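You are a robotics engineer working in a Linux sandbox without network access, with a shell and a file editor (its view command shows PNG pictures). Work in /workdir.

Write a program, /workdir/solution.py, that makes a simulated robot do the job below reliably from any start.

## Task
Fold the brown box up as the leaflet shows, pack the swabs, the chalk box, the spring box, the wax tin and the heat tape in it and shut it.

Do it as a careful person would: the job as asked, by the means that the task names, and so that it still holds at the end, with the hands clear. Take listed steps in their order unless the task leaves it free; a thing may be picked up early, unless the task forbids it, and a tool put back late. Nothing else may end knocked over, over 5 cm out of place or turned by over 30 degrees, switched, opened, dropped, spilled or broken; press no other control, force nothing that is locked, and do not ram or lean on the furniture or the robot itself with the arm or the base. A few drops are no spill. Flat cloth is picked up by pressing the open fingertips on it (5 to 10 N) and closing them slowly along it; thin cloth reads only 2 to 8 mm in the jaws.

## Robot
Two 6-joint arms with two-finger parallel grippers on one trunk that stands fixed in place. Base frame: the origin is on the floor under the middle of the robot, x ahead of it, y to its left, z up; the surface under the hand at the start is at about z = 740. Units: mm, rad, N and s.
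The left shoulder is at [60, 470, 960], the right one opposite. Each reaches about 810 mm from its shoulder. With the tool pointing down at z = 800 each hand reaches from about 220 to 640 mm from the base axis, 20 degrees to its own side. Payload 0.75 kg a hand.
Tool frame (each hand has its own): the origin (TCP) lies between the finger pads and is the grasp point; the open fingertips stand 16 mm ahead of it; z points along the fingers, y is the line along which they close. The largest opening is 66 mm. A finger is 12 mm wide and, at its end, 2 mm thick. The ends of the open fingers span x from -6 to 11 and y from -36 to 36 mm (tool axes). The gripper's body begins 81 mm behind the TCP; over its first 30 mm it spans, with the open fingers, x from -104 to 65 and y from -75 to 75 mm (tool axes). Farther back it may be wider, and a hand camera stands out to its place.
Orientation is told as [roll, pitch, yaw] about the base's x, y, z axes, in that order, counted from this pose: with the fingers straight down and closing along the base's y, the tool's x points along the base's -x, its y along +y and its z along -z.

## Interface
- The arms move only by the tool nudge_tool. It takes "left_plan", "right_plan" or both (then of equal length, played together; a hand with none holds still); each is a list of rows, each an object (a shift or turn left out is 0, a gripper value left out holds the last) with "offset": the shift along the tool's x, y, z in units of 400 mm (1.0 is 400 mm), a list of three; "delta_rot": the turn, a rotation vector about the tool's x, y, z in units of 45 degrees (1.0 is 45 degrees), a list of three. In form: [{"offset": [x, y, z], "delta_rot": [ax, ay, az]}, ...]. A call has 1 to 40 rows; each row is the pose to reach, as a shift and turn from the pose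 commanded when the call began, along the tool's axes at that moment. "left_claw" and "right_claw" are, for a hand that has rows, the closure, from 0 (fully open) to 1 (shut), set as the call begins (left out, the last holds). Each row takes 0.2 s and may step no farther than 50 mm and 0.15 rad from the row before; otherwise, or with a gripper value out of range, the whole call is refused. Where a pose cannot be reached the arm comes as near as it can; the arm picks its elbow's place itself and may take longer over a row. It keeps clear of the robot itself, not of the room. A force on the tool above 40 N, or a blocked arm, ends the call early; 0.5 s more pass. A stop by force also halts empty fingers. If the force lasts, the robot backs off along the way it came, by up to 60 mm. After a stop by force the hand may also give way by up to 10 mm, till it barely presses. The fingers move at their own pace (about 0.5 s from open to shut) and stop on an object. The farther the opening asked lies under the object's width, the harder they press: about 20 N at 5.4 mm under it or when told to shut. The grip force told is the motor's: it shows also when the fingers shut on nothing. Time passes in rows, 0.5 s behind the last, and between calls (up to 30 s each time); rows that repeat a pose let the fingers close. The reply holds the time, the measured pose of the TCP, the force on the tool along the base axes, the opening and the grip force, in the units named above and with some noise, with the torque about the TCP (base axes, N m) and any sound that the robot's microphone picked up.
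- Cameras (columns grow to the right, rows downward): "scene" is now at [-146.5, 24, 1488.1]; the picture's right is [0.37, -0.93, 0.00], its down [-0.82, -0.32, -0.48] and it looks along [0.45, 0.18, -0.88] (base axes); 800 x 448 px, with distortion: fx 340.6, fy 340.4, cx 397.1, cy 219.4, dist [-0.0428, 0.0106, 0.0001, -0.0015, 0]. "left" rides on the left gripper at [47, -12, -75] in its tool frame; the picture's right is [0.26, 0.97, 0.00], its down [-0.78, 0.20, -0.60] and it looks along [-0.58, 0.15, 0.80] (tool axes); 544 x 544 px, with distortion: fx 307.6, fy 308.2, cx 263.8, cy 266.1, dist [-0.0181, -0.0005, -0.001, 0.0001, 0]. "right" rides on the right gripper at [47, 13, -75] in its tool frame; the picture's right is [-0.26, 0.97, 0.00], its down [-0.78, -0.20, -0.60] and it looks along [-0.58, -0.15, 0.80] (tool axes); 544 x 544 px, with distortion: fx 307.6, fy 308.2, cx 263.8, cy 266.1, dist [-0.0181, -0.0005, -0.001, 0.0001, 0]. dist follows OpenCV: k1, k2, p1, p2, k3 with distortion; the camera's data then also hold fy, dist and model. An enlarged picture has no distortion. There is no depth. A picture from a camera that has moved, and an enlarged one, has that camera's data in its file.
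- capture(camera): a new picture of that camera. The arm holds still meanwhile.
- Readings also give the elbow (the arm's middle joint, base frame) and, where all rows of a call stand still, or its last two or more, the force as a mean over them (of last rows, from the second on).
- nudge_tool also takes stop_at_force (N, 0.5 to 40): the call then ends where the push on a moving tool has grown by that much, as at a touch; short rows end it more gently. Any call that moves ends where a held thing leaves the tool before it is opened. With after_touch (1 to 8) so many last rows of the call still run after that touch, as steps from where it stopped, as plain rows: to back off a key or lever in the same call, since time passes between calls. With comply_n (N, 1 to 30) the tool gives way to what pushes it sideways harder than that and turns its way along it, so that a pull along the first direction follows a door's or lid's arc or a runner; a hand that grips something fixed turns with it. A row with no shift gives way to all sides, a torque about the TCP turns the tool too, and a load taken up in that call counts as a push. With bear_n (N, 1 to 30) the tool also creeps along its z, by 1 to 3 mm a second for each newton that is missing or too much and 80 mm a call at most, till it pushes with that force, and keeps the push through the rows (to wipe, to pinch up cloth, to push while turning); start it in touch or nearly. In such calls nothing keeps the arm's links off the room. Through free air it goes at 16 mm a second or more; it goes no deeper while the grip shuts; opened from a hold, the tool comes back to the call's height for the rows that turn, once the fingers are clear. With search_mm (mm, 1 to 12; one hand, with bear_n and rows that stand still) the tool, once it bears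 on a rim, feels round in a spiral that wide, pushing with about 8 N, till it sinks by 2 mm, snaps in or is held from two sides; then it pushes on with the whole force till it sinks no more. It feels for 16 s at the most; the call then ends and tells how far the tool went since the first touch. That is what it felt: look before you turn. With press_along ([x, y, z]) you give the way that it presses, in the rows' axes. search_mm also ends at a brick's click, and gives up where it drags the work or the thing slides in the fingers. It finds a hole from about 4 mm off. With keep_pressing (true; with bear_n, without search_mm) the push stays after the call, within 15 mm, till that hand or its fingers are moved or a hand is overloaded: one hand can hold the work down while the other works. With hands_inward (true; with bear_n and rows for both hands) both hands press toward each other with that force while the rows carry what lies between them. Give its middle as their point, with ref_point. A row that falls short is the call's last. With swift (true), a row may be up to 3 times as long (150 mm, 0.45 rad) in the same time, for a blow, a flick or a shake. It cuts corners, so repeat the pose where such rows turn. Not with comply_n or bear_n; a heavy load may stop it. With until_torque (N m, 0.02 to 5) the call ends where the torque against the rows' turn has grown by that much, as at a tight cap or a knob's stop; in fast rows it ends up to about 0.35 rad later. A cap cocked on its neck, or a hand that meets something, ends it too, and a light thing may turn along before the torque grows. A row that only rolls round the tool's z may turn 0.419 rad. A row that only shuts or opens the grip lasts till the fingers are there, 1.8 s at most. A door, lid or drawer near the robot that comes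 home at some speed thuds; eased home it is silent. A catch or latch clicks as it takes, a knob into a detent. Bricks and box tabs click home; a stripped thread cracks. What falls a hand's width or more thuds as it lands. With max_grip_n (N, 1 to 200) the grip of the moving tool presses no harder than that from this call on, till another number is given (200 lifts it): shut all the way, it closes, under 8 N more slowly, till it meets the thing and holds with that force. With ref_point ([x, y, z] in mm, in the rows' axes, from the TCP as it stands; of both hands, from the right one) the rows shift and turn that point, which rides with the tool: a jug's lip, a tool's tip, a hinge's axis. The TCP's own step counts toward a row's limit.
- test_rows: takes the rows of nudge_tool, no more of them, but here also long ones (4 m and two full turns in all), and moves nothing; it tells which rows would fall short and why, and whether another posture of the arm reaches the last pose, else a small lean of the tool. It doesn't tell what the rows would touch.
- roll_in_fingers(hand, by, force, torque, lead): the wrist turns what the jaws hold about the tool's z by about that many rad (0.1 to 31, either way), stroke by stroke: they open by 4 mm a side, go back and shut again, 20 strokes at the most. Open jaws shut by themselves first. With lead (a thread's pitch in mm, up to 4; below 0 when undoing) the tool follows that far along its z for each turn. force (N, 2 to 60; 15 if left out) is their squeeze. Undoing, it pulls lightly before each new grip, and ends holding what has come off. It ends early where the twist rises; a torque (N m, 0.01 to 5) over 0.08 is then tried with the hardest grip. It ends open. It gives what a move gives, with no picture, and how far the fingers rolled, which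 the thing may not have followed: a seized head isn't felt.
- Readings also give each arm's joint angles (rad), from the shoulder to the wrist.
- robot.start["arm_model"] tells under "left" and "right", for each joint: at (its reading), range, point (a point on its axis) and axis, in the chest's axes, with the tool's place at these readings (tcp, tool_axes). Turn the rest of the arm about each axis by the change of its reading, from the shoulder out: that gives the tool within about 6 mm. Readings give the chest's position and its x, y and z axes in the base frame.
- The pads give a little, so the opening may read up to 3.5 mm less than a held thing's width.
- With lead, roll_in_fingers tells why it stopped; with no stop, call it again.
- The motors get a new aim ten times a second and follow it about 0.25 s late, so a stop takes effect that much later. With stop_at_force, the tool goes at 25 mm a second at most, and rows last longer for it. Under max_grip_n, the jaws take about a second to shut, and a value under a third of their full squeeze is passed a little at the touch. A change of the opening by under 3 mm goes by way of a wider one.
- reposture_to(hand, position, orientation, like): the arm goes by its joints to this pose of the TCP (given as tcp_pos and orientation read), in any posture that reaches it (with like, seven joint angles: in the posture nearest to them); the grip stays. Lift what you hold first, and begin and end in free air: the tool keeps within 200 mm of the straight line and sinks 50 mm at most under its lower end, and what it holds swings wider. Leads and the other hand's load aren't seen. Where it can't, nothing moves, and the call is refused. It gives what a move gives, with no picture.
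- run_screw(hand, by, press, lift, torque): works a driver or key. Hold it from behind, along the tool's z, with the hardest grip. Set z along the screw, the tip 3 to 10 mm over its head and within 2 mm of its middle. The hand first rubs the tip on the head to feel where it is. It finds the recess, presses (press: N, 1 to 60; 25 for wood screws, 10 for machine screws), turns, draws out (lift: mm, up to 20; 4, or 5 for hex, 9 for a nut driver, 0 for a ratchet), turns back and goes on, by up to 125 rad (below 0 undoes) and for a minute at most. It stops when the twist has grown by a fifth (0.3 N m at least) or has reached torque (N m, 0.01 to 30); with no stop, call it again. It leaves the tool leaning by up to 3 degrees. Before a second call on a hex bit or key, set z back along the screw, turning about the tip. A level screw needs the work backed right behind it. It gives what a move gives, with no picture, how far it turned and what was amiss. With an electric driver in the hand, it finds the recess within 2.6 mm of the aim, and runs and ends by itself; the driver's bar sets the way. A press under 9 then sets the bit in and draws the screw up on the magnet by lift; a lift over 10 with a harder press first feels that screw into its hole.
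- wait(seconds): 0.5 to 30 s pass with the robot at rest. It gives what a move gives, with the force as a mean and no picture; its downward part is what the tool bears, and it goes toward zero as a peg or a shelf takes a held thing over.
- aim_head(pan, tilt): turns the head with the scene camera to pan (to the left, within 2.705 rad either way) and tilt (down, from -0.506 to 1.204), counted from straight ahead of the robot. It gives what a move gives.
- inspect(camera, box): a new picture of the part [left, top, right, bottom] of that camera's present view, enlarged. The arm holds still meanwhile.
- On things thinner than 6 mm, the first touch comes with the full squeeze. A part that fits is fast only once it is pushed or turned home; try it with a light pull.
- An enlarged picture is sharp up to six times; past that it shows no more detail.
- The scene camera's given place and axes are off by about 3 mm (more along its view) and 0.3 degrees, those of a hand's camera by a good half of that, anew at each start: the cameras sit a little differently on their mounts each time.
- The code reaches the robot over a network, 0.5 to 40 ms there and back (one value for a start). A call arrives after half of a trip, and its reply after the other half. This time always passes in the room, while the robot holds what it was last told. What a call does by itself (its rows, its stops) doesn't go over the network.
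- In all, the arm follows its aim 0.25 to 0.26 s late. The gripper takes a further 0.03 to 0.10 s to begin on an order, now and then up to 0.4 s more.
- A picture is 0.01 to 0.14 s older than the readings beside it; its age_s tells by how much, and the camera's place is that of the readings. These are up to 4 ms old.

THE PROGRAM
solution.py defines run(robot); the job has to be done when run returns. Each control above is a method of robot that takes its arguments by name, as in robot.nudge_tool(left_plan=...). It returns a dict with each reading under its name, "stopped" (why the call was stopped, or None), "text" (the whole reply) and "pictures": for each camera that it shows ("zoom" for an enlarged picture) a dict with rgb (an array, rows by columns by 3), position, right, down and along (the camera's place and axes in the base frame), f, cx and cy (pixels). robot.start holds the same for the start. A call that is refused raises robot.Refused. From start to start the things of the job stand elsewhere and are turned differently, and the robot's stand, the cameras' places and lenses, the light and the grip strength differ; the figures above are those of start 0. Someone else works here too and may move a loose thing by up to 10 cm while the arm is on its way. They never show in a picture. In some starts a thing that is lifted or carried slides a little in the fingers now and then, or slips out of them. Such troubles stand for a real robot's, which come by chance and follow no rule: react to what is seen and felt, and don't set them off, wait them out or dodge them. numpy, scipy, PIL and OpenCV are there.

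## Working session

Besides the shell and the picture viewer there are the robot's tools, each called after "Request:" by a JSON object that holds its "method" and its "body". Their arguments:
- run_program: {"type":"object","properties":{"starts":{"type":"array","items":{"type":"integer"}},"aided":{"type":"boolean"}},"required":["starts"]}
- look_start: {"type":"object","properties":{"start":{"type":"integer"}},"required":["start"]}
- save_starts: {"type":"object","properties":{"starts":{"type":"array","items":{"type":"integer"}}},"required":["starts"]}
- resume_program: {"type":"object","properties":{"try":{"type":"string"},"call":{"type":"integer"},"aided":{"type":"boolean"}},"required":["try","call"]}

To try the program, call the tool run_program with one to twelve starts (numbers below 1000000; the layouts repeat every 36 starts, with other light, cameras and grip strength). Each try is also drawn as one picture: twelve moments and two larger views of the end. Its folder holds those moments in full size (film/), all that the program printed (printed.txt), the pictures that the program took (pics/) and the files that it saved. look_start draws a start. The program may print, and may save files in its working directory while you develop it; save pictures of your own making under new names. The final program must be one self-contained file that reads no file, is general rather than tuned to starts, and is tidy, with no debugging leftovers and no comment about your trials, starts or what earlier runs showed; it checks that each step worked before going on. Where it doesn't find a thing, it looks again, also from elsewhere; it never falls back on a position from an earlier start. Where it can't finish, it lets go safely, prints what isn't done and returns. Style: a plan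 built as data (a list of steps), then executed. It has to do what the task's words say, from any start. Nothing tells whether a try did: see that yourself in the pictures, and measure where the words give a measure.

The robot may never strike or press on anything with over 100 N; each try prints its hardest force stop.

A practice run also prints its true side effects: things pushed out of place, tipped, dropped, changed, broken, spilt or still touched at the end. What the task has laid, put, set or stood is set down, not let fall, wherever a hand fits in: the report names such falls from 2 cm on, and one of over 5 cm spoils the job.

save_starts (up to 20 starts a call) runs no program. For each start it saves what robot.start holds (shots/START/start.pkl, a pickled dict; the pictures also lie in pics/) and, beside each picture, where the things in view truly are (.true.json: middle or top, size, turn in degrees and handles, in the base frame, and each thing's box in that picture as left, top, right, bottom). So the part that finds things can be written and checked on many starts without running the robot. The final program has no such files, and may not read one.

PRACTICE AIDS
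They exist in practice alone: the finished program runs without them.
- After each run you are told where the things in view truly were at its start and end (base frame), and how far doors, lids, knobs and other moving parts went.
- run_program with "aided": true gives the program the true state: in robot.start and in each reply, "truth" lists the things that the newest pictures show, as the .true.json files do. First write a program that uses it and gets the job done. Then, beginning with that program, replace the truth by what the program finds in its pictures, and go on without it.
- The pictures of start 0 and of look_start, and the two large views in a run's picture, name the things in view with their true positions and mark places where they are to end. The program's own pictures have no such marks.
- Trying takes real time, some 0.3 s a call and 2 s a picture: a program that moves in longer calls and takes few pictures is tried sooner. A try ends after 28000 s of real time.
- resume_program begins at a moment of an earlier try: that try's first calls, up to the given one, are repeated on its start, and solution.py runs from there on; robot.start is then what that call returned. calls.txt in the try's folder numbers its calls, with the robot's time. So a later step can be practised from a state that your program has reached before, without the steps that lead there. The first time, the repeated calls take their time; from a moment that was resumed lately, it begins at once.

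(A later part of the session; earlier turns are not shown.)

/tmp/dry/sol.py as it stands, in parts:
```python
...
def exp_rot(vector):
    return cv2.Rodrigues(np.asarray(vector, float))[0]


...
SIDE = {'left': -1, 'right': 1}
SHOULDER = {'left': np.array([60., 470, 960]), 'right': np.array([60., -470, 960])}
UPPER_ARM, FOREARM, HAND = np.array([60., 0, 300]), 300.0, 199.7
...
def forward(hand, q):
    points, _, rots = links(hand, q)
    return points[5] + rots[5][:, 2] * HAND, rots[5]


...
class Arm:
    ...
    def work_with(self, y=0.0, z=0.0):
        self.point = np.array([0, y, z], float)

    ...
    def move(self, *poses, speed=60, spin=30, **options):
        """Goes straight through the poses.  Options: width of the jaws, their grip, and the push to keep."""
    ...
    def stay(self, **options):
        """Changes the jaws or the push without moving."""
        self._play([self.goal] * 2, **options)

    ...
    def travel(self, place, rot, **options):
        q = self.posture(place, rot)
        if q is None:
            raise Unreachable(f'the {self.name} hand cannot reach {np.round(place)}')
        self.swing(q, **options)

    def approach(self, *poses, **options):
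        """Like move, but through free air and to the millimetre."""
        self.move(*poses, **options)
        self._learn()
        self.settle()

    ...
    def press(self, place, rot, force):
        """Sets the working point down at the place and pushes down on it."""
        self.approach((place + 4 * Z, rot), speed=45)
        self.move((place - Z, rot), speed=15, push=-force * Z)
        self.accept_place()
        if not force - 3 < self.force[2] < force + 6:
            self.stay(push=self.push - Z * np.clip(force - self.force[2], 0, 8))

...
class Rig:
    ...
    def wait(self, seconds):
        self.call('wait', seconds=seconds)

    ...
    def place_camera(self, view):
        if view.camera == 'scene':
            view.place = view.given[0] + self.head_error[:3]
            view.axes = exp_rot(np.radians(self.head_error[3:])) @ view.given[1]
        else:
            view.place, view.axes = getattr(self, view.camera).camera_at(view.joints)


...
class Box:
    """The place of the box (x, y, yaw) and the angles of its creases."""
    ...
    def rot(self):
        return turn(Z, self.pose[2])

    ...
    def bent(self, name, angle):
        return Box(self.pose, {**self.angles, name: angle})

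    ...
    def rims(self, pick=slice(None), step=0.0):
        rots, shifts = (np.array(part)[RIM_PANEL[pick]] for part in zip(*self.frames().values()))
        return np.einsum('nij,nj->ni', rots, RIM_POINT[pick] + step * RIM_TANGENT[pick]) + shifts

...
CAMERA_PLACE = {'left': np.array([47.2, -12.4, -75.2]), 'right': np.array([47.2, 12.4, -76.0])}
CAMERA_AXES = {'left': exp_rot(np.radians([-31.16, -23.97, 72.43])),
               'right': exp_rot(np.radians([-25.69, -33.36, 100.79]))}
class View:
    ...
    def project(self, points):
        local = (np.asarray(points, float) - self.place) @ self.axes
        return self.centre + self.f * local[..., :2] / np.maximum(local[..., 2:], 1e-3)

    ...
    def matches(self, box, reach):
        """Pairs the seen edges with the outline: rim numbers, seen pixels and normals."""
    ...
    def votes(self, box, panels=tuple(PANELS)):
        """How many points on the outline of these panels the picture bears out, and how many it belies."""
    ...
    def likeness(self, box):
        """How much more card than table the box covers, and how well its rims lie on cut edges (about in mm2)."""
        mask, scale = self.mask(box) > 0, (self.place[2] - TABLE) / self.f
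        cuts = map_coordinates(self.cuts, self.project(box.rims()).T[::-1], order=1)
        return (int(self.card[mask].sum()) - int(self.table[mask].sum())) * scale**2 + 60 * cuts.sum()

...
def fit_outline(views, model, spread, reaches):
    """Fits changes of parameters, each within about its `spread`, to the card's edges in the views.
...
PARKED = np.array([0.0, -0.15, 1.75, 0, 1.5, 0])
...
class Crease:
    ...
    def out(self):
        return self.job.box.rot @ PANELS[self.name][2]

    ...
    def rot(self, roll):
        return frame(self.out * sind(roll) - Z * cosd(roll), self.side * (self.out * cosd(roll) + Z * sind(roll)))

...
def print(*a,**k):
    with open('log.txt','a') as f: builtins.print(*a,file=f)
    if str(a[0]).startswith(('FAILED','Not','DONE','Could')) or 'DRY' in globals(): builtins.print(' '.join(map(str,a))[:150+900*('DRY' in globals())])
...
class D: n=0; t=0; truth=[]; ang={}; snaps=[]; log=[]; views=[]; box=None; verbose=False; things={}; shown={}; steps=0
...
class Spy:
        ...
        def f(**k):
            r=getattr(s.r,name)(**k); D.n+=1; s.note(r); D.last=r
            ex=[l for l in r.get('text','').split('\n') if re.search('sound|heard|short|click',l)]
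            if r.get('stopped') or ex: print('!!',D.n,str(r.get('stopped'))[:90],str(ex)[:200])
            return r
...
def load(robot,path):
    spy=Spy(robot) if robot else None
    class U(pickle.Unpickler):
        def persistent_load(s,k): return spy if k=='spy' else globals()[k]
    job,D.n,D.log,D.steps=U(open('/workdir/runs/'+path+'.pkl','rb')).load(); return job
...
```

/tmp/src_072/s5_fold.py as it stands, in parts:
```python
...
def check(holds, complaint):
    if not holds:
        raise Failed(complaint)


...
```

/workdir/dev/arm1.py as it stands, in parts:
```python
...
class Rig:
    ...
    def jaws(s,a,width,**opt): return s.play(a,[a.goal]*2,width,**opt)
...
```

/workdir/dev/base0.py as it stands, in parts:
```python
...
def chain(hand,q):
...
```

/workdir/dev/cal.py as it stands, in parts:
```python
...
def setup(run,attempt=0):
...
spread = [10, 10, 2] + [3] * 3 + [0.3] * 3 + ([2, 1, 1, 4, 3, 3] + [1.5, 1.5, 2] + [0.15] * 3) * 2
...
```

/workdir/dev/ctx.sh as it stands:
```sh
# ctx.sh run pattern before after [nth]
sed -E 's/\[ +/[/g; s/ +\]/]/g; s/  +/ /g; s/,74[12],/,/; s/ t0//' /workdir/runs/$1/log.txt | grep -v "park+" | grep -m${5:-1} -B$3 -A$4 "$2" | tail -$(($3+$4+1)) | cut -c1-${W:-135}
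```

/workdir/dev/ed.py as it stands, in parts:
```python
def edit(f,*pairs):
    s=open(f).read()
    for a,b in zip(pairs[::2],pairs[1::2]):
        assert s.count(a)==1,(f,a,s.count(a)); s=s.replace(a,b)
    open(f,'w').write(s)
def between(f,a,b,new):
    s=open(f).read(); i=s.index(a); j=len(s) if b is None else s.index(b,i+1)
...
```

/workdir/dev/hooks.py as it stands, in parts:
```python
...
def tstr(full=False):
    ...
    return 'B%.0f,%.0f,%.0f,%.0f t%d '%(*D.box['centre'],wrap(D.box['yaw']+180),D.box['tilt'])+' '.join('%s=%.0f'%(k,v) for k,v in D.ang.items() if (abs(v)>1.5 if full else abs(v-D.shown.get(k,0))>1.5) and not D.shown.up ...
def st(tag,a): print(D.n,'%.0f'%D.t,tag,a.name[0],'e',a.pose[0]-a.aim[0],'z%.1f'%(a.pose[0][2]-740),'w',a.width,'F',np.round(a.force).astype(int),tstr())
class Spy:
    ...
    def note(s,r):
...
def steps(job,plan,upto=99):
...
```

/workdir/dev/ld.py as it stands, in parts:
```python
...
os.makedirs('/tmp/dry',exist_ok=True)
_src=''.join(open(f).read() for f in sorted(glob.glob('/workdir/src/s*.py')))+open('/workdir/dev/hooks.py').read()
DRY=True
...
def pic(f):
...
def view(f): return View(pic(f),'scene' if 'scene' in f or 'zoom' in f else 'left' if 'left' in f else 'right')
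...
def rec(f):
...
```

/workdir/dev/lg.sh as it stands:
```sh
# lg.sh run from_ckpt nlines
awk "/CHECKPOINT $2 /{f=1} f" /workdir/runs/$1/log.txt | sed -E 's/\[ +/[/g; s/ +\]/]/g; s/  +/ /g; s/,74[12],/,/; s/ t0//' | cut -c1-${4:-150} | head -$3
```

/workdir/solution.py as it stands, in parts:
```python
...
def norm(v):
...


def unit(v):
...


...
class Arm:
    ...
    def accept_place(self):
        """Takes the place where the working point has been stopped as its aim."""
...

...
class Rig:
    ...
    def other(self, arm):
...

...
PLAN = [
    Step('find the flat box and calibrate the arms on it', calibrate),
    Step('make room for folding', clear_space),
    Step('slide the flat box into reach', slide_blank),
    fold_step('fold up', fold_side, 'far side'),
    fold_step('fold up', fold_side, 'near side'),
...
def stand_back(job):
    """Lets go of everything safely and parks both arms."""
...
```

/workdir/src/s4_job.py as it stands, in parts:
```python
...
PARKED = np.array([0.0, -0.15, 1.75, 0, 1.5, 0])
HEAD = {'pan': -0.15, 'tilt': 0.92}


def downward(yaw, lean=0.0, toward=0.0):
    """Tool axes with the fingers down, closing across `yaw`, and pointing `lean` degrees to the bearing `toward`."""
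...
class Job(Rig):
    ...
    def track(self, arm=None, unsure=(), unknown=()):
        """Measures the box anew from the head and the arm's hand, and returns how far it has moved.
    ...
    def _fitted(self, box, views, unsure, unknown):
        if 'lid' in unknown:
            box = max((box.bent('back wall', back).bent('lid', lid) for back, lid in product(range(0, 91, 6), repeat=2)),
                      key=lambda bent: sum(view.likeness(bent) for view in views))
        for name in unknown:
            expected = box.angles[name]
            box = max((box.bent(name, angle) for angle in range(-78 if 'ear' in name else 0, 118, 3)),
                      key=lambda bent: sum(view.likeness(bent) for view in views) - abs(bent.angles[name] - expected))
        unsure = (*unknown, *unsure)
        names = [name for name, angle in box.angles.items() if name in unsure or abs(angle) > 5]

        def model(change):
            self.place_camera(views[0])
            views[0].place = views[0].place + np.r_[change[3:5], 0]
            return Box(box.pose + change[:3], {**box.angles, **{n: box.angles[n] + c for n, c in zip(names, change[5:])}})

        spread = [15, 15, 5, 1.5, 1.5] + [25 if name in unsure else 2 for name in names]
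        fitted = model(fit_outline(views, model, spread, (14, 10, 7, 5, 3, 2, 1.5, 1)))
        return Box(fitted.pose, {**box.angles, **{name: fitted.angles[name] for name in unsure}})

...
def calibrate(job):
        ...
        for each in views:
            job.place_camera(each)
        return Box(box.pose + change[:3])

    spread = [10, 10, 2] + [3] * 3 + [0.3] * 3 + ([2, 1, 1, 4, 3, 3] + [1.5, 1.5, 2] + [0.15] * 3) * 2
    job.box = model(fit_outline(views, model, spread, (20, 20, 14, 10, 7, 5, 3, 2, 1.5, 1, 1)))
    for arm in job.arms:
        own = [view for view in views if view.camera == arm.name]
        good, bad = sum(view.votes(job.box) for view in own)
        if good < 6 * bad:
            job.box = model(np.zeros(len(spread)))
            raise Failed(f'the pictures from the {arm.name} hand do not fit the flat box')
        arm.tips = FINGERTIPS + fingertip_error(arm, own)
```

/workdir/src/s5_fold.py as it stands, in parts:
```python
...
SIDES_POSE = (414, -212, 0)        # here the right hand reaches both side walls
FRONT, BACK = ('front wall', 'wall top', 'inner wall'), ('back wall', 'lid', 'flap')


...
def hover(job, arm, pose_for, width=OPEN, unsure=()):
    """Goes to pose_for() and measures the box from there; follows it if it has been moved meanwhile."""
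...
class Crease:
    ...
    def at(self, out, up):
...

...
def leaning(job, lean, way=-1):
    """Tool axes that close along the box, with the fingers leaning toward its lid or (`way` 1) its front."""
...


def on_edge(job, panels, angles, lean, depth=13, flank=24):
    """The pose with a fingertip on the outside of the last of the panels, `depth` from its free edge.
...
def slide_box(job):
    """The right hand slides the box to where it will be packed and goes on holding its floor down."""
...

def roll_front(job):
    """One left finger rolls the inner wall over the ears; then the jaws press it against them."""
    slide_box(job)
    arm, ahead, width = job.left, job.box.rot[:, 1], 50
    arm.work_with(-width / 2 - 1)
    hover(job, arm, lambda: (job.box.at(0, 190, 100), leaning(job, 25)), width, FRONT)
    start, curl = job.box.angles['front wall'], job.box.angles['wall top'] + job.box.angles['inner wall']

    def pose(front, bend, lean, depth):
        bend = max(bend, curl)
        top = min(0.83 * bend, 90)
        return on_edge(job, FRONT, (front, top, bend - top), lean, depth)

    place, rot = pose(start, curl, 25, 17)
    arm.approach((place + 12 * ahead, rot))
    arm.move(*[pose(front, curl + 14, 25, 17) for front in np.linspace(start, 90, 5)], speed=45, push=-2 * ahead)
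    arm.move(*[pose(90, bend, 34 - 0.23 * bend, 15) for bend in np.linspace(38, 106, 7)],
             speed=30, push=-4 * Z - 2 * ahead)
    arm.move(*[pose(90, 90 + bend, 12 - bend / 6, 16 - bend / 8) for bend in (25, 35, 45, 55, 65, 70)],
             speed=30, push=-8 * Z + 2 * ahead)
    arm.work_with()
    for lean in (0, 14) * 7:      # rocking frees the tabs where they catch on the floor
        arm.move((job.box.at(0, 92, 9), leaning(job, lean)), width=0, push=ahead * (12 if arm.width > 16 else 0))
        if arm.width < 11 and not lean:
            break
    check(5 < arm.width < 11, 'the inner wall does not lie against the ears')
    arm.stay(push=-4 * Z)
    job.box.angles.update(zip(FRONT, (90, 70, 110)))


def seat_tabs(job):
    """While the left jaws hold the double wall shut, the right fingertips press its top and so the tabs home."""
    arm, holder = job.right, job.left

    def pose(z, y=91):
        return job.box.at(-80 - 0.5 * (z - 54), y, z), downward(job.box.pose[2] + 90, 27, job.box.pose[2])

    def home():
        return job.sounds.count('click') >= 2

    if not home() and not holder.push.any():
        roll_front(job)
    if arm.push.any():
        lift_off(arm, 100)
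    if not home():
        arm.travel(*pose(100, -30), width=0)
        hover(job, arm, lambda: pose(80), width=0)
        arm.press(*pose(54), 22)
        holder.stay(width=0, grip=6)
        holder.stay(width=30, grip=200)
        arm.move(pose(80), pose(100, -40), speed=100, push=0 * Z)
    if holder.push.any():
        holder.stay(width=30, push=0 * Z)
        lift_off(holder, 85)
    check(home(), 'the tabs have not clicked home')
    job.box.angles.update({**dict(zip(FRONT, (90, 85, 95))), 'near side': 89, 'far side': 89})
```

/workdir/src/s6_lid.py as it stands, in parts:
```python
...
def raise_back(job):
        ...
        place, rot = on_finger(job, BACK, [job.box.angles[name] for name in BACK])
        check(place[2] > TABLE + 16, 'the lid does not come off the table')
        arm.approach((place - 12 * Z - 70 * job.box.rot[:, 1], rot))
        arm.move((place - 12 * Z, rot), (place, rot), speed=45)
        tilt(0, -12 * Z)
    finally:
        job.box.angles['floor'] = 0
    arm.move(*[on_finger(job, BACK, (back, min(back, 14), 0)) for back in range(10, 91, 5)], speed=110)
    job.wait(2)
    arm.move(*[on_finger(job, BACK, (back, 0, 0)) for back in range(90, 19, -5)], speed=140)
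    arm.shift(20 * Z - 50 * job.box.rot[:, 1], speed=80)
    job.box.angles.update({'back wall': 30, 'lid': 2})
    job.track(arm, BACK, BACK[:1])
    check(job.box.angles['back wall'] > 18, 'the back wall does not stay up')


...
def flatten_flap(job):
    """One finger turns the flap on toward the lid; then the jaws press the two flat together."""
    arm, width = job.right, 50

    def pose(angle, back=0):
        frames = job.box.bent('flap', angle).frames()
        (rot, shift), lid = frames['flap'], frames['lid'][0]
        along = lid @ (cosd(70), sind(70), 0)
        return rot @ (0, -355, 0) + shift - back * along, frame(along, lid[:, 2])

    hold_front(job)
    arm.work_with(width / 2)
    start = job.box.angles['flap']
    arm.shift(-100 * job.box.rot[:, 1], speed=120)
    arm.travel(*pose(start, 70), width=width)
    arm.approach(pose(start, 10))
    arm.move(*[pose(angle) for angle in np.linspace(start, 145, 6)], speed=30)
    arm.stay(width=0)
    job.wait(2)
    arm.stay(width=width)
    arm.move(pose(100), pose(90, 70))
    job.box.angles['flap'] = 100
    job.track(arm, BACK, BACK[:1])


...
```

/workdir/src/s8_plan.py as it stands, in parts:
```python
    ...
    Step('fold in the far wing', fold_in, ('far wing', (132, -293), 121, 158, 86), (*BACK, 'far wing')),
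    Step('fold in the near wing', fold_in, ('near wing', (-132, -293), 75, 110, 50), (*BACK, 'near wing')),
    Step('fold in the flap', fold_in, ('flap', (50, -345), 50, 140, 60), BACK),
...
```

View /tmp/a.jpg

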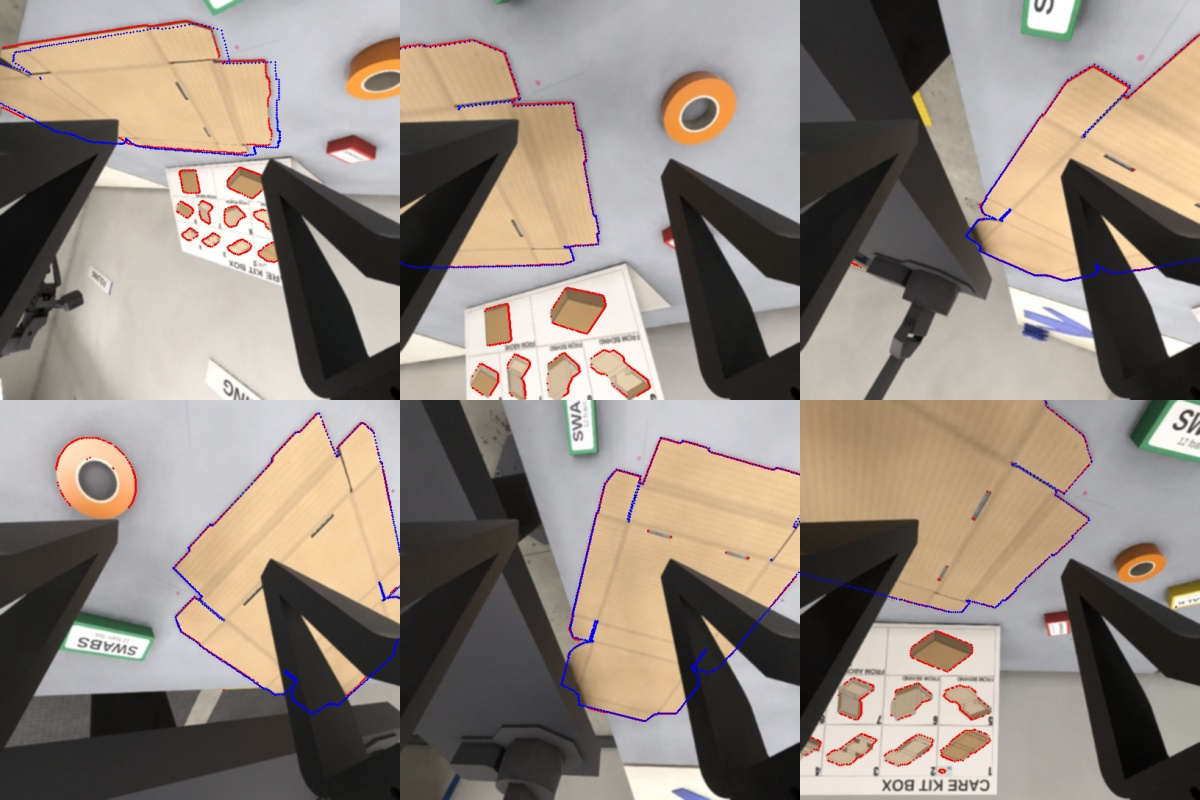

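```bash
cd /workdir/dev; cat > t6.py <<'E'
from cal import *
for run in sys.argv[1:]:
    job,views,model=setup(run)
    b=model(fit_outline(views, model, spread, (20, 20, 14, 10, 7, 5, 3, 2, 1.5, 1, 1)))
    for k,v in enumerate(views[1:]):
        arm=getattr(job,v.camera); q0=v.joints; out=[]
        def rms():
            n,seen,nor=v.matches(b,8); return np.median(np.abs(((v.project(b.rims()[n])-seen)*nor).sum(1)))
        r0=rms()
        if r0<.8: continue
        for j in range(6):
            def m(c): v.joints=q0+np.radians(c[0])*np.eye(6)[j]; job.place_camera(v); return b
            c=fit_outline([v],m,[3],(14,10,7,5,3,2)); m(c); out.append('%.1f:%.1f'%(c[0],rms()))
        print(run,k,'q',np.degrees(q0).round(),'off',np.degrees(arm.offsets[3:]),'res %.1f'%r0,*out)
E
python t6.py 081_start9 081_start10 081_start11 081_start12 081_start13 081_start8 079_start0 079_start1 079_start2 079_start4 079_start5 079_start7
```

```text
081_start9 0 q [ 65.   9. 127.  -0.  -6.  -0.] off [2.1 3.4 1.2] res 3.1 -0.4:0.9 -0.2:1.3 -0.2:1.3 1.0:1.3 -0.2:1.3 1.0:1.4
081_start10 0 q [ 60.   1. 138.   3.  -9.  -3.] off [1.1 3.6 1.3] res 5.3 -0.9:0.6 -0.3:2.5 -0.3:2.0 1.8:3.1 -0.5:1.9 2.0:3.6
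081_start11 0 q [ 55.  -7. 148.   0. -11.  -0.] off [0.1 2.  0.3] res 1.1 -0.3:0.5 0.0:1.1 0.0:1.1 0.7:0.5 0.0:1.1 0.5:0.8
081_start12 0 q [ 60.   5. 133.  -0.  -8.   0.] off [3.1 1.9 0.5] res 1.2 -0.1:0.9 -0.1:1.0 -0.1:1.1 0.3:0.7 -0.1:1.0 0.3:0.8
079_start5 6 q [ 30. -16. 157.  -1. -12.   0.] off [-2.3  3.4 -2. ] res 1.0 -0.0:0.9 0.0:1.0 -0.0:1.0 -0.3:0.6 0.0:0.9 -0.4:0.4
```

```bash
cd /workdir/dev; cat > t6.py <<'E'
from cal import *
for run,att in (('081_start10',0),('081_start10',3),('081_start9',0),('081_start12',0),('079_start0',0),('079_start4',0)):
    job,views,model=setup(run,att)
    Q=[v.joints for v in views]
    prev=[None]+[PARKED if k in(1,7) else Q[k-1] for k in range(1,13)]
    def m(c):
        for k,v in enumerate(views[1:]): v.joints=Q[k+1]+np.radians(c[33+k])*np.eye(6)[0]
        return model(c[:33])
    sp=np.r_[spread,[1.]*12]; 
    c=fit_outline(views, m, sp, (20, 20, 14, 10, 7, 5, 3, 2, 1.5, 1, 1)); b=m(c)
    for s in(0,6):
        print(run,'lr'[s//6],' '.join('%.0f(%+.0f):%+.2f'%(np.degrees(Q[k+1][0]),np.degrees(Q[k+1][0]-prev[k+1][0]),c[33+k]+c[9+2*s]) for k in range(s,s+6)))
    v=views[1]; tcp,rot=forward('left',Q[1]); print('    given-vs-log',v.given[0]-(tcp+rot@CAMERA_PLACE['left']))
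E
python t6.py
```

```text
081_start10 l 60(+60):-2.05 50(-10):-1.19 49(-1):-1.01 45(-4):-0.90 60(+15):-1.00 71(+11):-1.08
081_start10 r 35(+35):-0.03 55(+20):+0.01 24(-31):+0.09 30(+6):+0.02 40(+10):+0.16 73(+32):+0.09
    given-vs-log [ 1.  -1.1  0. ]Traceback (most recent call last):
  File "/workdir/dev/t6.py", line 10, in <module>
    c=fit_outline(views, m, sp, (20, 20, 14, 10, 7, 5, 3, 2, 1.5, 1, 1)); b=m(c)
  File "/tmp/dry/sol.py", line 695, in fit_outline
    box = model(x * spread)
  File "/workdir/dev/t6.py", line 7, in m
    for k,v in enumerate(views[1:]): v.joints=Q[k+1]+np.radians(c[33+k])*np.eye(6)[0]
                                              ~~~~~~^~~~~~~~~~~~~~~~~~~~~~~~~~~~~~~~~
TypeError: unsupported operand type(s) for +: 'NoneType' and 'float'
```

```bash
cd /workdir/dev; cat > t6.py <<'E'
from cal import *
run='081_start10'; job,views,model=setup(run); del views[1]
b=model(fit_outline(views, model, spread, (20, 20, 14, 10, 7, 5, 3, 2, 1.5, 1, 1)))
R='/workdir/runs/'+run
calls=[l.split() for l in open(R+'/calls.txt') if l[0].isdigit()]
nums=[int(c[0]) for c in calls if c[3] in('capture','inspect')]; T={int(c[0]):float(c[1]) for c in calls}
P=[p for p in sorted(glob.glob(R+'/pics/*.png')) if '/000_' not in p]
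L=[(n,p) for n,p in zip(nums,P) if 'left' in p][:24]
for n,p in L[::6]+L[1::6]:
    v=view(p); l=[l for l in D.log if l[0]<n and l[1]=='left']; q0=l[-1][2]
    def m(c): v.joints=q0+np.radians(c); job.place_camera(v); return b
    c=fit_outline([v],m,[1]*6,(14,10,7,5,3,2,1))
    print(n,'dq',(c*10).round(),'age',pic(p).get('age_s'),'t',round(T[n-2]-T[n-3],1),round(T[n-1]-T[n-2],1),'q1 goal/swing/stay %.2f %.2f %.2f'%tuple(np.degrees([l[-1][3][0],l[-2][2][0],q0[0]])),l[-1][6])
E
python t6.py
```

```text
11 dq [-10.  -2.   3.   1.  -4.  -4.] age 0.045 t 3.5 1.0 q1 goal/swing/stay 60.00 60.29 60.26 [ 0.4 -0.6  4.1]
60 dq [-10.  -2.   4.   2.  -4.  -4.] age 0.019 t 3.5 0.9 q1 goal/swing/stay 60.00 59.91 60.21 [ 0.7 -2.4  4.9]
109 dq [-11.  -3.   4.   1.  -3.  -4.] age 0.021 t 3.7 0.9 q1 goal/swing/stay 60.00 60.31 60.31 [ 1.8 -1.8  5.1]
158 dq [-9. -2.  3.  2. -4. -4.] age 0.029 t 3.7 1.0 q1 goal/swing/stay 60.00 60.02 60.13 [-0.9  1.8  2.4]
14 dq [-0.  1.  1. -1. -5. -2.] age 0.044 t 2.6 1.0 q1 goal/swing/stay 50.00 50.19 49.97 [-8.8  9.8  0.2]
63 dq [-1.  1.  2.  0. -5. -2.] age 0.048 t 2.7 0.9 q1 goal/swing/stay 50.00 49.97 49.98 [-8.3 10.1  0.1]
112 dq [-0.  0.  2. -1. -5. -2.] age 0.02 t 2.7 0.9 q1 goal/swing/stay 50.00 49.93 49.92 [-5.9  7.1  1.2]
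161 dq [-1.  1.  1. -0. -5. -2.] age 0.038 t 2.6 1.0 q1 goal/swing/stay 50.00 50.16 49.99 [-7.7  9.7  0.1]
```

```bash
cd /workdir/dev; cat > t6.py <<'E'
from cal import *
def fk(hand,q,ex):
    point, rot = SHOULDER[hand], np.eye(3); roll = SIDE[hand] * Z
    for angle, axis, link,e in zip(q, (roll, Y, Y, roll, Y, roll), (0 * Z, 0 * Z, UPPER_ARM, FOREARM * Z, 0 * Z, 0 * Z),ex):
        point = point + rot @ (link+e[3:]); rot = rot @ exp_rot(np.radians(e[:3]))@ exp_rot(axis * angle)
    return point+rot[:,2]*HAND,rot
for run in sys.argv[1:]:
    job,views,model=setup(run); Q=[v.joints for v in views]
    def m(c):
        for k,v in enumerate(views[1:]): v.joints=Q[k+1]+np.radians(c[33+k])*np.eye(6)[0]
        return model(c[:33])
    c=fit_outline(views, m, np.r_[spread,[1.]*12], (20, 20, 14, 10, 7, 5, 3, 2, 1.5, 1, 1)); b=m(c); R=b.rims()
    V=views[1:7]; M=[v.matches(b,1.5) for v in V]
    def err(x,j):
        ex=np.zeros(36); out=[]
        if j is not None: ex[j]=x[12]
        for v,q,(n,seen,nor) in zip(V,Q[1:],M):
            tcp,rot=fk('left',q+np.radians(x[:6]),ex.reshape(6,6)); v.place=tcp+rot@(CAMERA_PLACE['left']+x[6:9]); v.axes=rot@exp_rot(np.radians(x[9:12]))@CAMERA_AXES['left']
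            out.append(((v.project(R[n])-seen)*nor).sum(1)/2)
        return np.r_[np.concatenate(out),x[:12]/spread[9:21],x[12]/30]
    res=[]
    for j in [None]+list(range(36)):
        f=least_squares(err,np.r_[c[9:21],0],args=(j,),loss='soft_l1'); res.append((round(f.cost),-1 if j is None else j,f.x))
    print(run,'base',res[0][0],res[0][2][:12]); 
    for r in sorted(res,key=lambda r:r[0])[:4]: print('   ',r[0],divmod(r[1],6),r[2])
E
python t6.py 081_start10 081_start9 081_start11
```

```text
081_start10 base 928 [-1.2 -1.   0.9  1.4  3.4  1.5 -3.   1.5  3.6 -0.  -0.1 -0. ]
    624 (2, 0) [-0.9 -0.3 -0.2  1.4  4.2  2.  -1.  -0.4  2.1 -0.5 -0.5  0.   0.6]
    662 (3, 5) [-1.1 -0.3  0.3  1.2  3.2  1.5 -3.   0.4  2.1 -0.2 -0.1 -0.  -3.4]
    662 (4, 5) [-1.1 -0.3  0.3  1.2  3.2  1.5 -3.   0.4  2.1 -0.2 -0.1 -0.  -3.4]
    664 (5, 0) [-0.8 -0.1 -0.2  1.9  4.1  1.6 -0.6  0.3  0.8 -0.4 -0.6 -0.  -0.9]
081_start9 base 483 [-1.4 -0.1  0.1  2.5  3.2  1.2 -2.2  0.6  0.9 -0.1  0.1 -0. ]
    181 (2, 0) [-1.4 -0.3  0.2  2.5  3.4  1.3 -2.5  1.1  0.9 -0.2  0.1 -0.   0.5]
    287 (2, 2) [-0.6 -0.3  0.3  2.6  3.4  1.2 -2.4  0.5  1.1 -0.3  0.1 -0.   1. ]
    299 (5, 0) [-1.2  0.1 -0.2  2.8  3.5  1.1 -1.9  0.3 -0.8 -0.2  0.  -0.  -0.6]
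    353 (0, 1) [-1.2  0.9 -0.4  2.7  3.6  1.3 -1.1 -1.4  0.8 -0.5 -0.3  0.  -1.1]
081_start11 base 316 [ 0.2  0.2 -0.2  0.1  2.1  0.3 -0.6 -2.5 -1.5 -0.4  0.   0. ]
    216 (0, 4) [ 0.  -0.1  0.2  0.1  2.1  0.2  0.7 -2.5 -0.5 -0.3 -0.2  0.  -3.3]
    262 (0, 0) [ 0.   0.8 -0.3  0.1  2.   0.1 -0.6 -1.7 -2.4 -0.3  0.1  0.  -0.6]
    268 (5, 0) [ 0.3  0.1 -0.2  0.2  2.1  0.4 -0.8 -2.5 -1.4 -0.4  0.1  0.  -0.3]
    274 (4, 3) [ 0.2  0.4 -0.6  0.1  2.3  0.4  0.1 -2.5 -2.4 -0.4 -0.1  0.   1.9]
```

```bash
cd /workdir; sh dev/ctx.sh 081_start11 "passed its limit" 0 4 | cut -c1-110; sh dev/lg.sh 081_start11 c12 150 125 | grep -v "park+\|draw_back\|pin+\|hover+3 r\|^!! .*stopped" | awk '/Could not roll/{f=1} f' | head -42
```

```text
!! 271 stopped in row 2 (right hand): the force on the tool passed its limit at 40 N (the reading []
271 476 roll_front+22 l e [0. 0. 0.] z12.3 w 22.3 F [6 -9 4] B384,-31,1 FW=89 WT=94 IW=66 fF=90
Could not roll it over: a move ended early: stopped in row 2 (right hand): the force on the tool passed its li
272 477 draw_back+5 l e [5.6 -0.9 2.6] z17.9 w 18.4 F [1 2 -10] B388,-33,744,0 t2 BW=2 WT=83 IW=83
273 479 draw_back+7 l e [6.7 -8.3 12.4] z27.7 w 40.5 F [2 -3 1] B389,-33,0 FW=84 WT=74 IW=58
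Could not roll it over: a move ended early: stopped in row 2 (right hand): the force on the tool passed its limit at 40 N (th
283 496 track [380.4 -35.4 -0.2] fw=53/nan wt=41/nan iw=5/nan [529 86] | B389,-33,0 
286 501 track [380.3 -35.3 -0.1] [475 84] [15 9] | B389,-33,0 
290 509 hover+3 l e [-0.1 -0.3 -0.2] z99.8 w 49.7 F [2 0 4] B389,-33,0 
292 509 track [380.5 -35.1 -0.1] fw=53/52 wt=44/52 iw=2/39 [438 83] [0 0] | B389,-33,0 
293 512 roll_front+14 l e [1. -0.2 0.3] z75.0 w 49.7 F [-6 6 3] B389,-33,0 
294 514 roll_front+15 l e [-2.4 -5.1 4.6] z73.9 w 49.7 F [-8 10 6] B389,-33,0 FW=61 WT=68 IW=41
295 517 roll_front+16 l e [-1.7 -4.5 15.1] z57.9 w 51.1 F [-14 17 24] B389,-33,0 FW=57 WT=80 IW=37 nF=94 fF=96
296 518 roll_front+18 l e [0. 0. 0.] z56.9 w 52.0 F [3 -3 8] B389,-33,0 nF=92 fF=94
Could not roll it over: a move ended early: stopped in row 4 (left hand): the force on the tool passed its limit at 40 N (the
306 535 track [381.1 -35.5 -0.3] fw=52/nan wt=77/nan iw=9/nan [391 11] | B390,-33,0 
309 540 track [380.7 -35.5 -0.3] [336 10] [47 11] | B390,-33,0 
313 548 hover+3 l e [-0.6 0.3 0.1] z100.1 w 50.1 F [1 0 4] B389,-33,0 
315 548 track [381. -35.4 -0.3] fw=52/52 wt=63/52 iw=26/39 [295 8] [0 0] | B389,-33,0 
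316 551 roll_front+14 l e [1.4 0.8 -0.2] z63.4 w 50.1 F [-6 6 4] B389,-33,0 
317 552 roll_front+14 l e [1.6 -1.7 1.1] z64.8 w 50.1 F [10 -8 -5] B389,-33,0 
318 553 roll_front+14 l e [1.4 -1.8 1.3] z64.9 w 50.1 F [7 -7 -6] B389,-33,0 
319 555 roll_front+15 l e [0.6 -3.6 1.3] z46.2 w 50.6 F [-8 10 5] B389,-33,0 FW=76 WT=66 IW=48
320 558 roll_front+16 l e [-2.1 -1.7 -5.8] z37.0 w 50.4 F [2 -1 2] B389,-33,0 FW=72 WT=52 IW=39
321 560 roll_front+18 l e [-0.6 7.5 -11.1] z3.1 w 50.1 F [-8 9 4] B389,-34,0 FW=52
322 562 roll_front+22 l e [0.9 12.6 -2.4] z6.6 w 13.3 F [-11 6 10] B390,-34,0 FW=71 WT=24 IW=26
323 563 roll_front+22 l e [3.1 5.5 1.7] z10.7 w 10.8 F [7 -4 -1] B390,-34,0 WT=8
324 565 roll_front+22 l e [3.2 4.8 3.] z12.0 w 6.9 F [-13 19 12] B390,-34,0 FW=83 WT=1
325 566 roll_front+26 l e [3.4 4.5 2.8] z11.8 w 6.7 F [1 3 18] B390,-34,0 
CHECKPOINT c13 325 566 B390,-34,0 nS=89 FW=84 IW=27 nF=91 fF=89 nB=90 fB=91
326 568 lift_off+1 r e [-2.2 -2.5 -8.5] z91.5 w 35.6 F [1 1 -8] B389,-39,-1 IW=21
327 571 seat_tabs+15 r e [1.1 -0.3 -0.9] z99.1 w 0.0 F [-3 -9 1] B389,-39,-1 WT=-1
330 573 track [381.1 -39.6 -2.2] [168 3] [26 31] | B389,-39,-2 
331 575 seat_tabs+17 r e [-7.9 11.2 25.3] z83.3 w 0.0 F [-12 -24 23] B386,-35,-6 
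332 576 seat_tabs+17 r e [-3.1 -13.2 -23.1] z29.9 w 0.0 F [1 1 4] B386,-35,-7 nS=84 FW=87
333 577 seat_tabs+17 r e [-4.9 -14.4 -26.6] z3.3 w 0.0 F [4 10 12] B386,-35,-7 nS=53
334 578 seat_tabs+18 l e [10. 3.3 3.6] z12.6 w 3.9 F [-1 6 13] B386,-35,-7 
335 580 seat_tabs+19 l e [10.5 3.9 3.7] z12.7 w 29.9 F [2 -2 0] B386,-35,-7 FW=70 WT=6 IW=25
336 583 seat_tabs+20 r e [-0.9 0.8 -4.7] z95.3 w 0.0 F [3 12 -5] B382,-47,-7 nS=71 FW=57 nF=88
337 584 seat_tabs+22 l e [1.6 -2.5 0.8] z9.8 w 29.9 F [-5 6 3] B378,-56,-6 FW=54
338 585 lift_off+1 l e [0.4 -2.4 1.3] z86.3 w 29.9 F [2 -1 -6] B377,-59,-6 WT=8 IW=28
Could not press its tabs into the slots: the tabs have not clicked home.
345 599 track [369.1 -62.5 -6.] fw=50/nan wt=34/nan iw=144/nan [248 55] | B378,-60,-6 
350 604 track [369.1 -62.5 -6.] [197 53] [16 57] [217 98] [197 53] | B378,-60,-6 
354 611 slide_box+11 r e [-0.1 -0.2 0.3] z5.3 w 35.9 F [-5 -2 10] B378,-60,-6 
355 612 slide_box+12 r e [1.6 -0.5 0.4] z5.4 w 36.1 F [-10 -9 19] B392,-37,-4 FW=48
356 613 slide_box+14 r e [-0.2 0. -0.1] z5.3 w 36.1 F [-2 1 17] B392,-37,-4 
```

```bash
cd /workdir/dev; python - <<'E'
from ed import *
between('/workdir/src/s5_fold.py','def roll_front','def seat_tabs','''def curl_front(job, width=50):
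    """The inner finger of the left hand rights the front wall and rolls the inner wall over the ears."""
    arm, ahead = job.left, job.box.rot[:, 1]
    arm.work_with(-width / 2 - 1)
    hover(job, arm, lambda: (job.box.at(0, 190, 100), leaning(job, 25)), width, FRONT)
    start, curl = job.box.angles['front wall'], job.box.angles['wall top'] + job.box.angles['inner wall']

    def pose(front, bend, lean, depth):
        bend = max(bend, curl)
        top = min(0.83 * bend, 90)
        return on_edge(job, FRONT, (front, top, bend - top), lean, depth)

    place, rot = pose(start, curl, 25, 17)
    arm.approach((place + 12 * ahead, rot))
    arm.move(*[pose(front, curl + 14, 25, 17) for front in np.linspace(start, 90, 5)], speed=45, push=-2 * ahead)
    arm.move(*[pose(90, bend, 34 - 0.23 * bend, 15) for bend in np.linspace(38, 106, 7)],
             speed=30, push=-4 * Z - 2 * ahead)
    arm.move(*[pose(90, 90 + bend, 12 - bend / 6, 16 - bend / 8) for bend in (25, 35, 45, 55, 65, 70)],
             speed=30, push=-8 * Z + 2 * ahead)
    arm.work_with()


def catch_front(job, width=42):
    """Takes up a roll that has sprung back: the outer finger rights the wall, the inner one bends it down."""
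    arm = job.left

    def pose(y, z, lean):
        return job.box.at(0, y, z), leaning(job, lean)

    arm.work_with(width / 2)
    hover(job, arm, lambda: pose(175, 85, 40), width, FRONT)
    arm.move(pose(137, 30, 40), pose(98, 30, 40), pose(98, 26, 12), speed=30)
    arm.work_with()
    arm.move(pose(83, 19, 6), width=32)


def roll_front(job):
    """Rolls the inner wall over the ears and presses it against them with the left jaws."""
    slide_box(job)
    arm = job.left
    (catch_front if job.box.angles['wall top'] + job.box.angles['inner wall'] > 72 else curl_front)(job)
    arm.move((job.box.at(0, 88, 10), leaning(job, 0)), width=0, push=0 * Z)
    for lean in (14, 0) * 7:      # rocking frees the tabs where they catch on the floor
        push = job.box.rot[:, 1] * (7 if arm.width > 16 else 0)
        arm.move((job.box.at(0, 92, 10), leaning(job, lean)), width=0, push=push)
        if arm.width < 11 and not lean:
            break
    check(7.3 < arm.width < 11, 'the inner wall does not lie against the ears')
    arm.stay(push=-4 * Z)
    job.box.angles.update(zip(FRONT, (90, 70, 110)))


''')
edit('/workdir/src/s5_fold.py','hover(job, arm, lambda: pose(80), width=0)','hover(job, arm, lambda: pose(72, 55), width=0)',
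 'arm.move(pose(80), pose(100, -40), speed=100','arm.move(pose(62), pose(72, 45), pose(100, -40), speed=100',
 "        arm.press(*pose(54), 22)","        arm.move(pose(62, 85))\n        arm.press(*pose(54), 22)")
edit('/workdir/src/s8_plan.py','(-132, -293), 75,','(-132, -293), 85,')
edit('/workdir/src/s6_lid.py','''    arm.travel(*pose(start, 70), width=width)
    arm.approach(pose(start, 10))
''','''    arm.travel(*pose(start, 70), width=width)
    job.track(arm, BACK, BACK[:1])
    arm.approach(pose(start, 10))
''','''    job.wait(2)
    arm.stay(width=width)
''','''    job.wait(2)
    flat = arm.width < 8
    arm.stay(width=width)
''','''    job.box.angles['flap'] = 100
    job.track(arm, BACK, BACK[:1])
''','''    check(flat, 'the flap has not been pressed against the lid')
    job.box.angles['flap'] = 100
    job.track(arm, BACK, BACK[:1])
''')
edit('/workdir/src/s4_job.py','''        good, bad = sum(view.votes(job.box) for view in own)
        if good < 6 * bad:
''','''        if sum(view.votes(job.box) @ (1, -6) < 0 for view in own) > 2:
''','''        if 'lid' in unknown:
            box = max((box.bent('back wall', back).bent('lid', lid) for back, lid in product(range(0, 91, 6), repeat=2)),
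                      key=lambda bent: sum(view.likeness(bent) for view in views))
''','''        for chain in CHAINS:
            if set(chain) <= set(unknown):
                box = max((Box(box.pose, {**box.angles, **dict(zip(chain, angles))}) for angles in product(*chain.values())),
                          key=lambda bent: sum(view.likeness(bent) for view in views))
''','''HEAD = {'pan': -0.15, 'tilt': 0.92}
''','''HEAD = {'pan': -0.15, 'tilt': 0.92}
CHAINS = [{'back wall': range(0, 91, 6), 'lid': range(0, 91, 6)},      # creases that are searched together
          {'front wall': (0, 25, 46, 52, 58, 90), 'wall top': range(0, 91, 13), 'inner wall': range(0, 106, 14)}]
''')
E
python - <<'E'
from ld import *
import time
for run,ns in(('079_start0',(316,341,367)),('081_start11',(283,306,345))):
    job=load(None,run+'/c12')
    for n in ns:
        r=rec('/workdir/runs/%s/tr%03d.pkl'%(run,n)); t=time.time()
        b=job._fitted(r['before'],r['views'][:1],(),FRONT); print(run,n,[round(b.angles[k]) for k in FRONT],r['views'][0].votes(b),'%.1fs'%(time.time()-t))
E
```

```text
079_start0 316 [52, 46, 54] [485   9] 1.8s
079_start0 341 [52, 57, 42] [432  12] 1.5s
079_start0 367 [49, 109, 85] [437   9] 1.3s
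081_start11 283 [53, 43, 49] [388   7] 1.3s
081_start11 306 [53, 42, 51] [390   8] 1.3s
081_start11 345 [51, 116, 73] [244  56] 1.2s
```

```bash
cd /workdir/dev; python - <<'E'
from ed import *
between('/workdir/src/s4_job.py','''        for chain in CHAINS:''','''        unsure = (*unknown, *unsure)''','''        searches = ([chain for chain in CHAINS if set(chain) <= set(unknown)]
                    + [{name: range(-78 if 'ear' in name else 0, 118, 3)} for name in unknown if name not in FRONT[1:]])
        for search in searches:
            options = [Box(box.pose, {**box.angles, **dict(zip(search, angles))}) for angles in product(*search.values())]
            box = max(options, key=lambda bent: sum(view.likeness(bent) for view in views)
                      - sum(abs(bent.angles[name] - box.angles[name]) for name in search))
''')
edit('/workdir/src/s4_job.py',"'wall top': range(0, 91, 13), 'inner wall': range(0, 106, 14)","'wall top': range(0, 66, 13), 'inner wall': range(0, 66, 13)",
"CHAINS = [","FRONT, BACK = ('front wall', 'wall top', 'inner wall'), ('back wall', 'lid', 'flap')\nCHAINS = [")
edit('/workdir/src/s5_fold.py',"FRONT, BACK = ('front wall', 'wall top', 'inner wall'), ('back wall', 'lid', 'flap')\n","")
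edit('/workdir/dev/hooks.py',"np.round(a.force).astype(int),tstr())","np.round(a.force).astype(int),*(['o%.0f'%norm(a.rig.other(a).force)] if hasattr(a.rig,'arms') and a.rig.other(a).push.any() else []),tstr())")
E
python - <<'E'
from ld import *
for run,ns in(('079_start0',(287,316,341,367)),('081_start11',(283,306,345))):
    job=load(None,run+'/c12')
    for n in ns:
        r=rec('/workdir/runs/%s/tr%03d.pkl'%(run,n))
        b=job._fitted(r['before'],r['views'][:1],(),FRONT); print(run,n,[round(b.angles[k]) for k in FRONT],r['views'][0].votes(b))
E
cat > e2.py <<'E'
def run(robot):
    D.verbose=1
    job=load(robot,'081_start10/c12'); job.robot.note(robot.start)
    arm, pose = job.right, job.packing_pose
    before, (place, rot) = job.box, arm.aim
    job.box = Box(pose, before.angles)
    spin = job.box.rot @ before.rot.T
    goal = job.box.at(0, 0) + spin @ (place - before.at(0, 0))
    arm.stay(push=-10 * Z)
    try:
        for s in (.3,.6,.8,.9,1):
            arm.move((place+s*(goal-place), spin @ rot), push=-10 * Z + 3 * unit(goal - place), speed=50); print(np.degrees(arm.q))
        arm.accept_place(); arm.stay(push=-20 * Z); job.track()
    except Failed: stand_back(job); job.track()
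    slide_box(job)
    curl_front(job)
    job.left.move((job.box.at(0, 88, 10), leaning(job, 0)), width=0, push=0 * Z)
    stand_back(job); job.track(unknown=FRONT)
    steps(job,PLAN,19)
E
cd ..; cat src/s*.py dev/hooks.py dev/e2.py > solution.py
```

```text
079_start0 287 [41, 5, 0] [357  11]
079_start0 316 [52, 57, 42] [431  11]
079_start0 341 [52, 67, 30] [433  10]
079_start0 367 [49, 53, 4] [455  21]
081_start11 283 [53, 42, 50] [387   7]
081_start11 306 [52, 55, 36] [394   9]
081_start11 345 [48, 89, 93] [244  58]
```

Request:
{"method": "resume_program", "body": {"try": "081_start10", "call": 415, "aided": true}}

```text
start 10: the program ran to its end; ended at 1128 s after 260 calls; force stops 1, the hardest at 40 N; side effects: none; picture: runs/082_start10/film.png
truly, at the start (base frame, mm): brown box middle [392.0, -155.0, 741.0], turned 154.0 degrees; swabs middle [303.0, 113.0, 750.0], turned 82.0 degrees; brown box inside top [391.0, -157.0, 743.0], turned 154.0 degrees; chalk box middle [502.0, 268.0, 749.0], turned -59.0 degrees; spring box middle [607.0, 93.0, 750.0], turned 20.0 degrees; wax tin middle [324.0, 290.0, 750.0], turned 26.0 degrees; heat tape middle [444.0, 150.0, 749.0], turned -72.0 degrees; brown box right side middle [274.0, -97.0, 741.0], turned to 0.0 degrees (shut 90.0, open 0.0); brown box right front ear middle [329.0, 12.0, 741.0], turned to -0.0 degrees (shut 90.0, open 0.0); brown box front wall middle [445.0, -47.0, 741.0], turned to -0.0 degrees (shut 90.0, open 0.0); brown box wall top middle [457.0, -22.0, 741.0], turned to -0.0 degrees (shut 90.0, open 0.0); brown box right back ear middle [221.0, -205.0, 741.0], turned to 0.0 degrees (shut 90.0, open 0.0); brown box inner wall middle [469.0, 2.0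, 741.0], turned to 0.0 degrees (shut 90.0, open 0.0); brown box back wall middle [338.0, -263.0, 741.0], turned to -0.0 degrees (shut 90.0, open 0.0); brown box left side middle [509.0, -213.0, 741.0], turned to 0.0 degrees (shut 90.0, open 0.0); brown box left front ear middle [563.0, -103.0, 741.0], turned to -0.0 degrees (shut 90.0, open 0.0)
truly, at the end (base frame, mm): brown box middle [384.0, -42.0, 741.0], turned 179.0 degrees; swabs middle [299.0, 175.0, 750.0], turned 70.0 degrees; brown box inside top [384.0, -44.0, 743.0], turned 179.0 degrees; chalk box middle [502.0, 268.0, 749.0], turned -59.0 degrees; spring box middle [607.0, 93.0, 750.0], turned 20.0 degrees; wax tin middle [324.0, 290.0, 750.0], turned 26.0 degrees; heat tape middle [444.0, 150.0, 749.0], turned -72.0 degrees; brown box lid flap middle [376.0, -362.0, 818.0], turned to 78.3 degrees (shut 90.0, open 0.0); brown box left lid wing middle [481.0, -275.0, 795.0], turned to 88.7 degrees (shut 90.0, open 0.0); brown box lid middle [378.0, -274.0, 776.0], turned to 0.2 degrees (shut 90.0, open 0.0); brown box right lid wing middle [267.0, -270.0, 793.0], turned to 62.0 degrees (shut 90.0, open 0.0); cross bar middle [352.0, 705.0, 749.0], turned 1.0 degrees; spacer block middle [525.0, 708.0, 751.0], turned -3.0 degrees; baby sleeve middle [371.0, 773.0, 746.0], turned -91.0 degrees; brown box back wall middle [381.0, -162.0, 747.0], turned to 14.0 degrees (shut 90.0, open 0.0); brown box left back ear middle [461.0, -137.0, 766.0], turned to 90.5 degrees (shut 90.0, open 0.0)
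truly, parts that move: brown box right side turns from 90 (shut) to 0 (open) degrees: 0 at the start, 0 to 152.5 on the way, 89.5 at the end; brown box right front ear turns from 90 (shut) to 0 (open) degrees: -0 at the start, -43.5 to 154.3 on the way, 89.6 at the end; brown box front wall turns from 90 (shut) to 0 (open) degrees: -0 at the start, -2.3 to 90.6 on the way, 89.4 at the end; brown box wall top turns from 90 (shut) to 0 (open) degrees: -0 at the start, -0.3 to 97.8 on the way, 84.7 at the end; brown box right back ear turns from 90 (shut) to 0 (open) degrees: 0 at the start, -44 to 155.6 on the way, 90 at the end; brown box inner wall turns from 90 (shut) to 0 (open) degrees: 0 at the start, 0 to 109.1 on the way, 94.4 at the end; brown box back wall turns from 90 (shut) to 0 (open) degrees: -0 at the start, -0.7 to 25.1 on the way, 14 at the end; brown box left side turns from 90 (shut) to 0 (open) degrees: 0 at the start, 0 to 150.5 on the way, 89.1 at the end
Could not crease the flap: the flap has not been pressed against the lid.
Could not crease the flap: the flap has not been pressed against the lid.
Could not crease the flap: the flap has not been pressed against the lid.
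Could not crease the flap: the flap has not been pressed against the lid.
FAILED 18 crease the flap B384,-42,741,-1 t0 nS=90 fS=89 FW=90 WT=86 IW=95 fB=90 flap=78 nW=62
```

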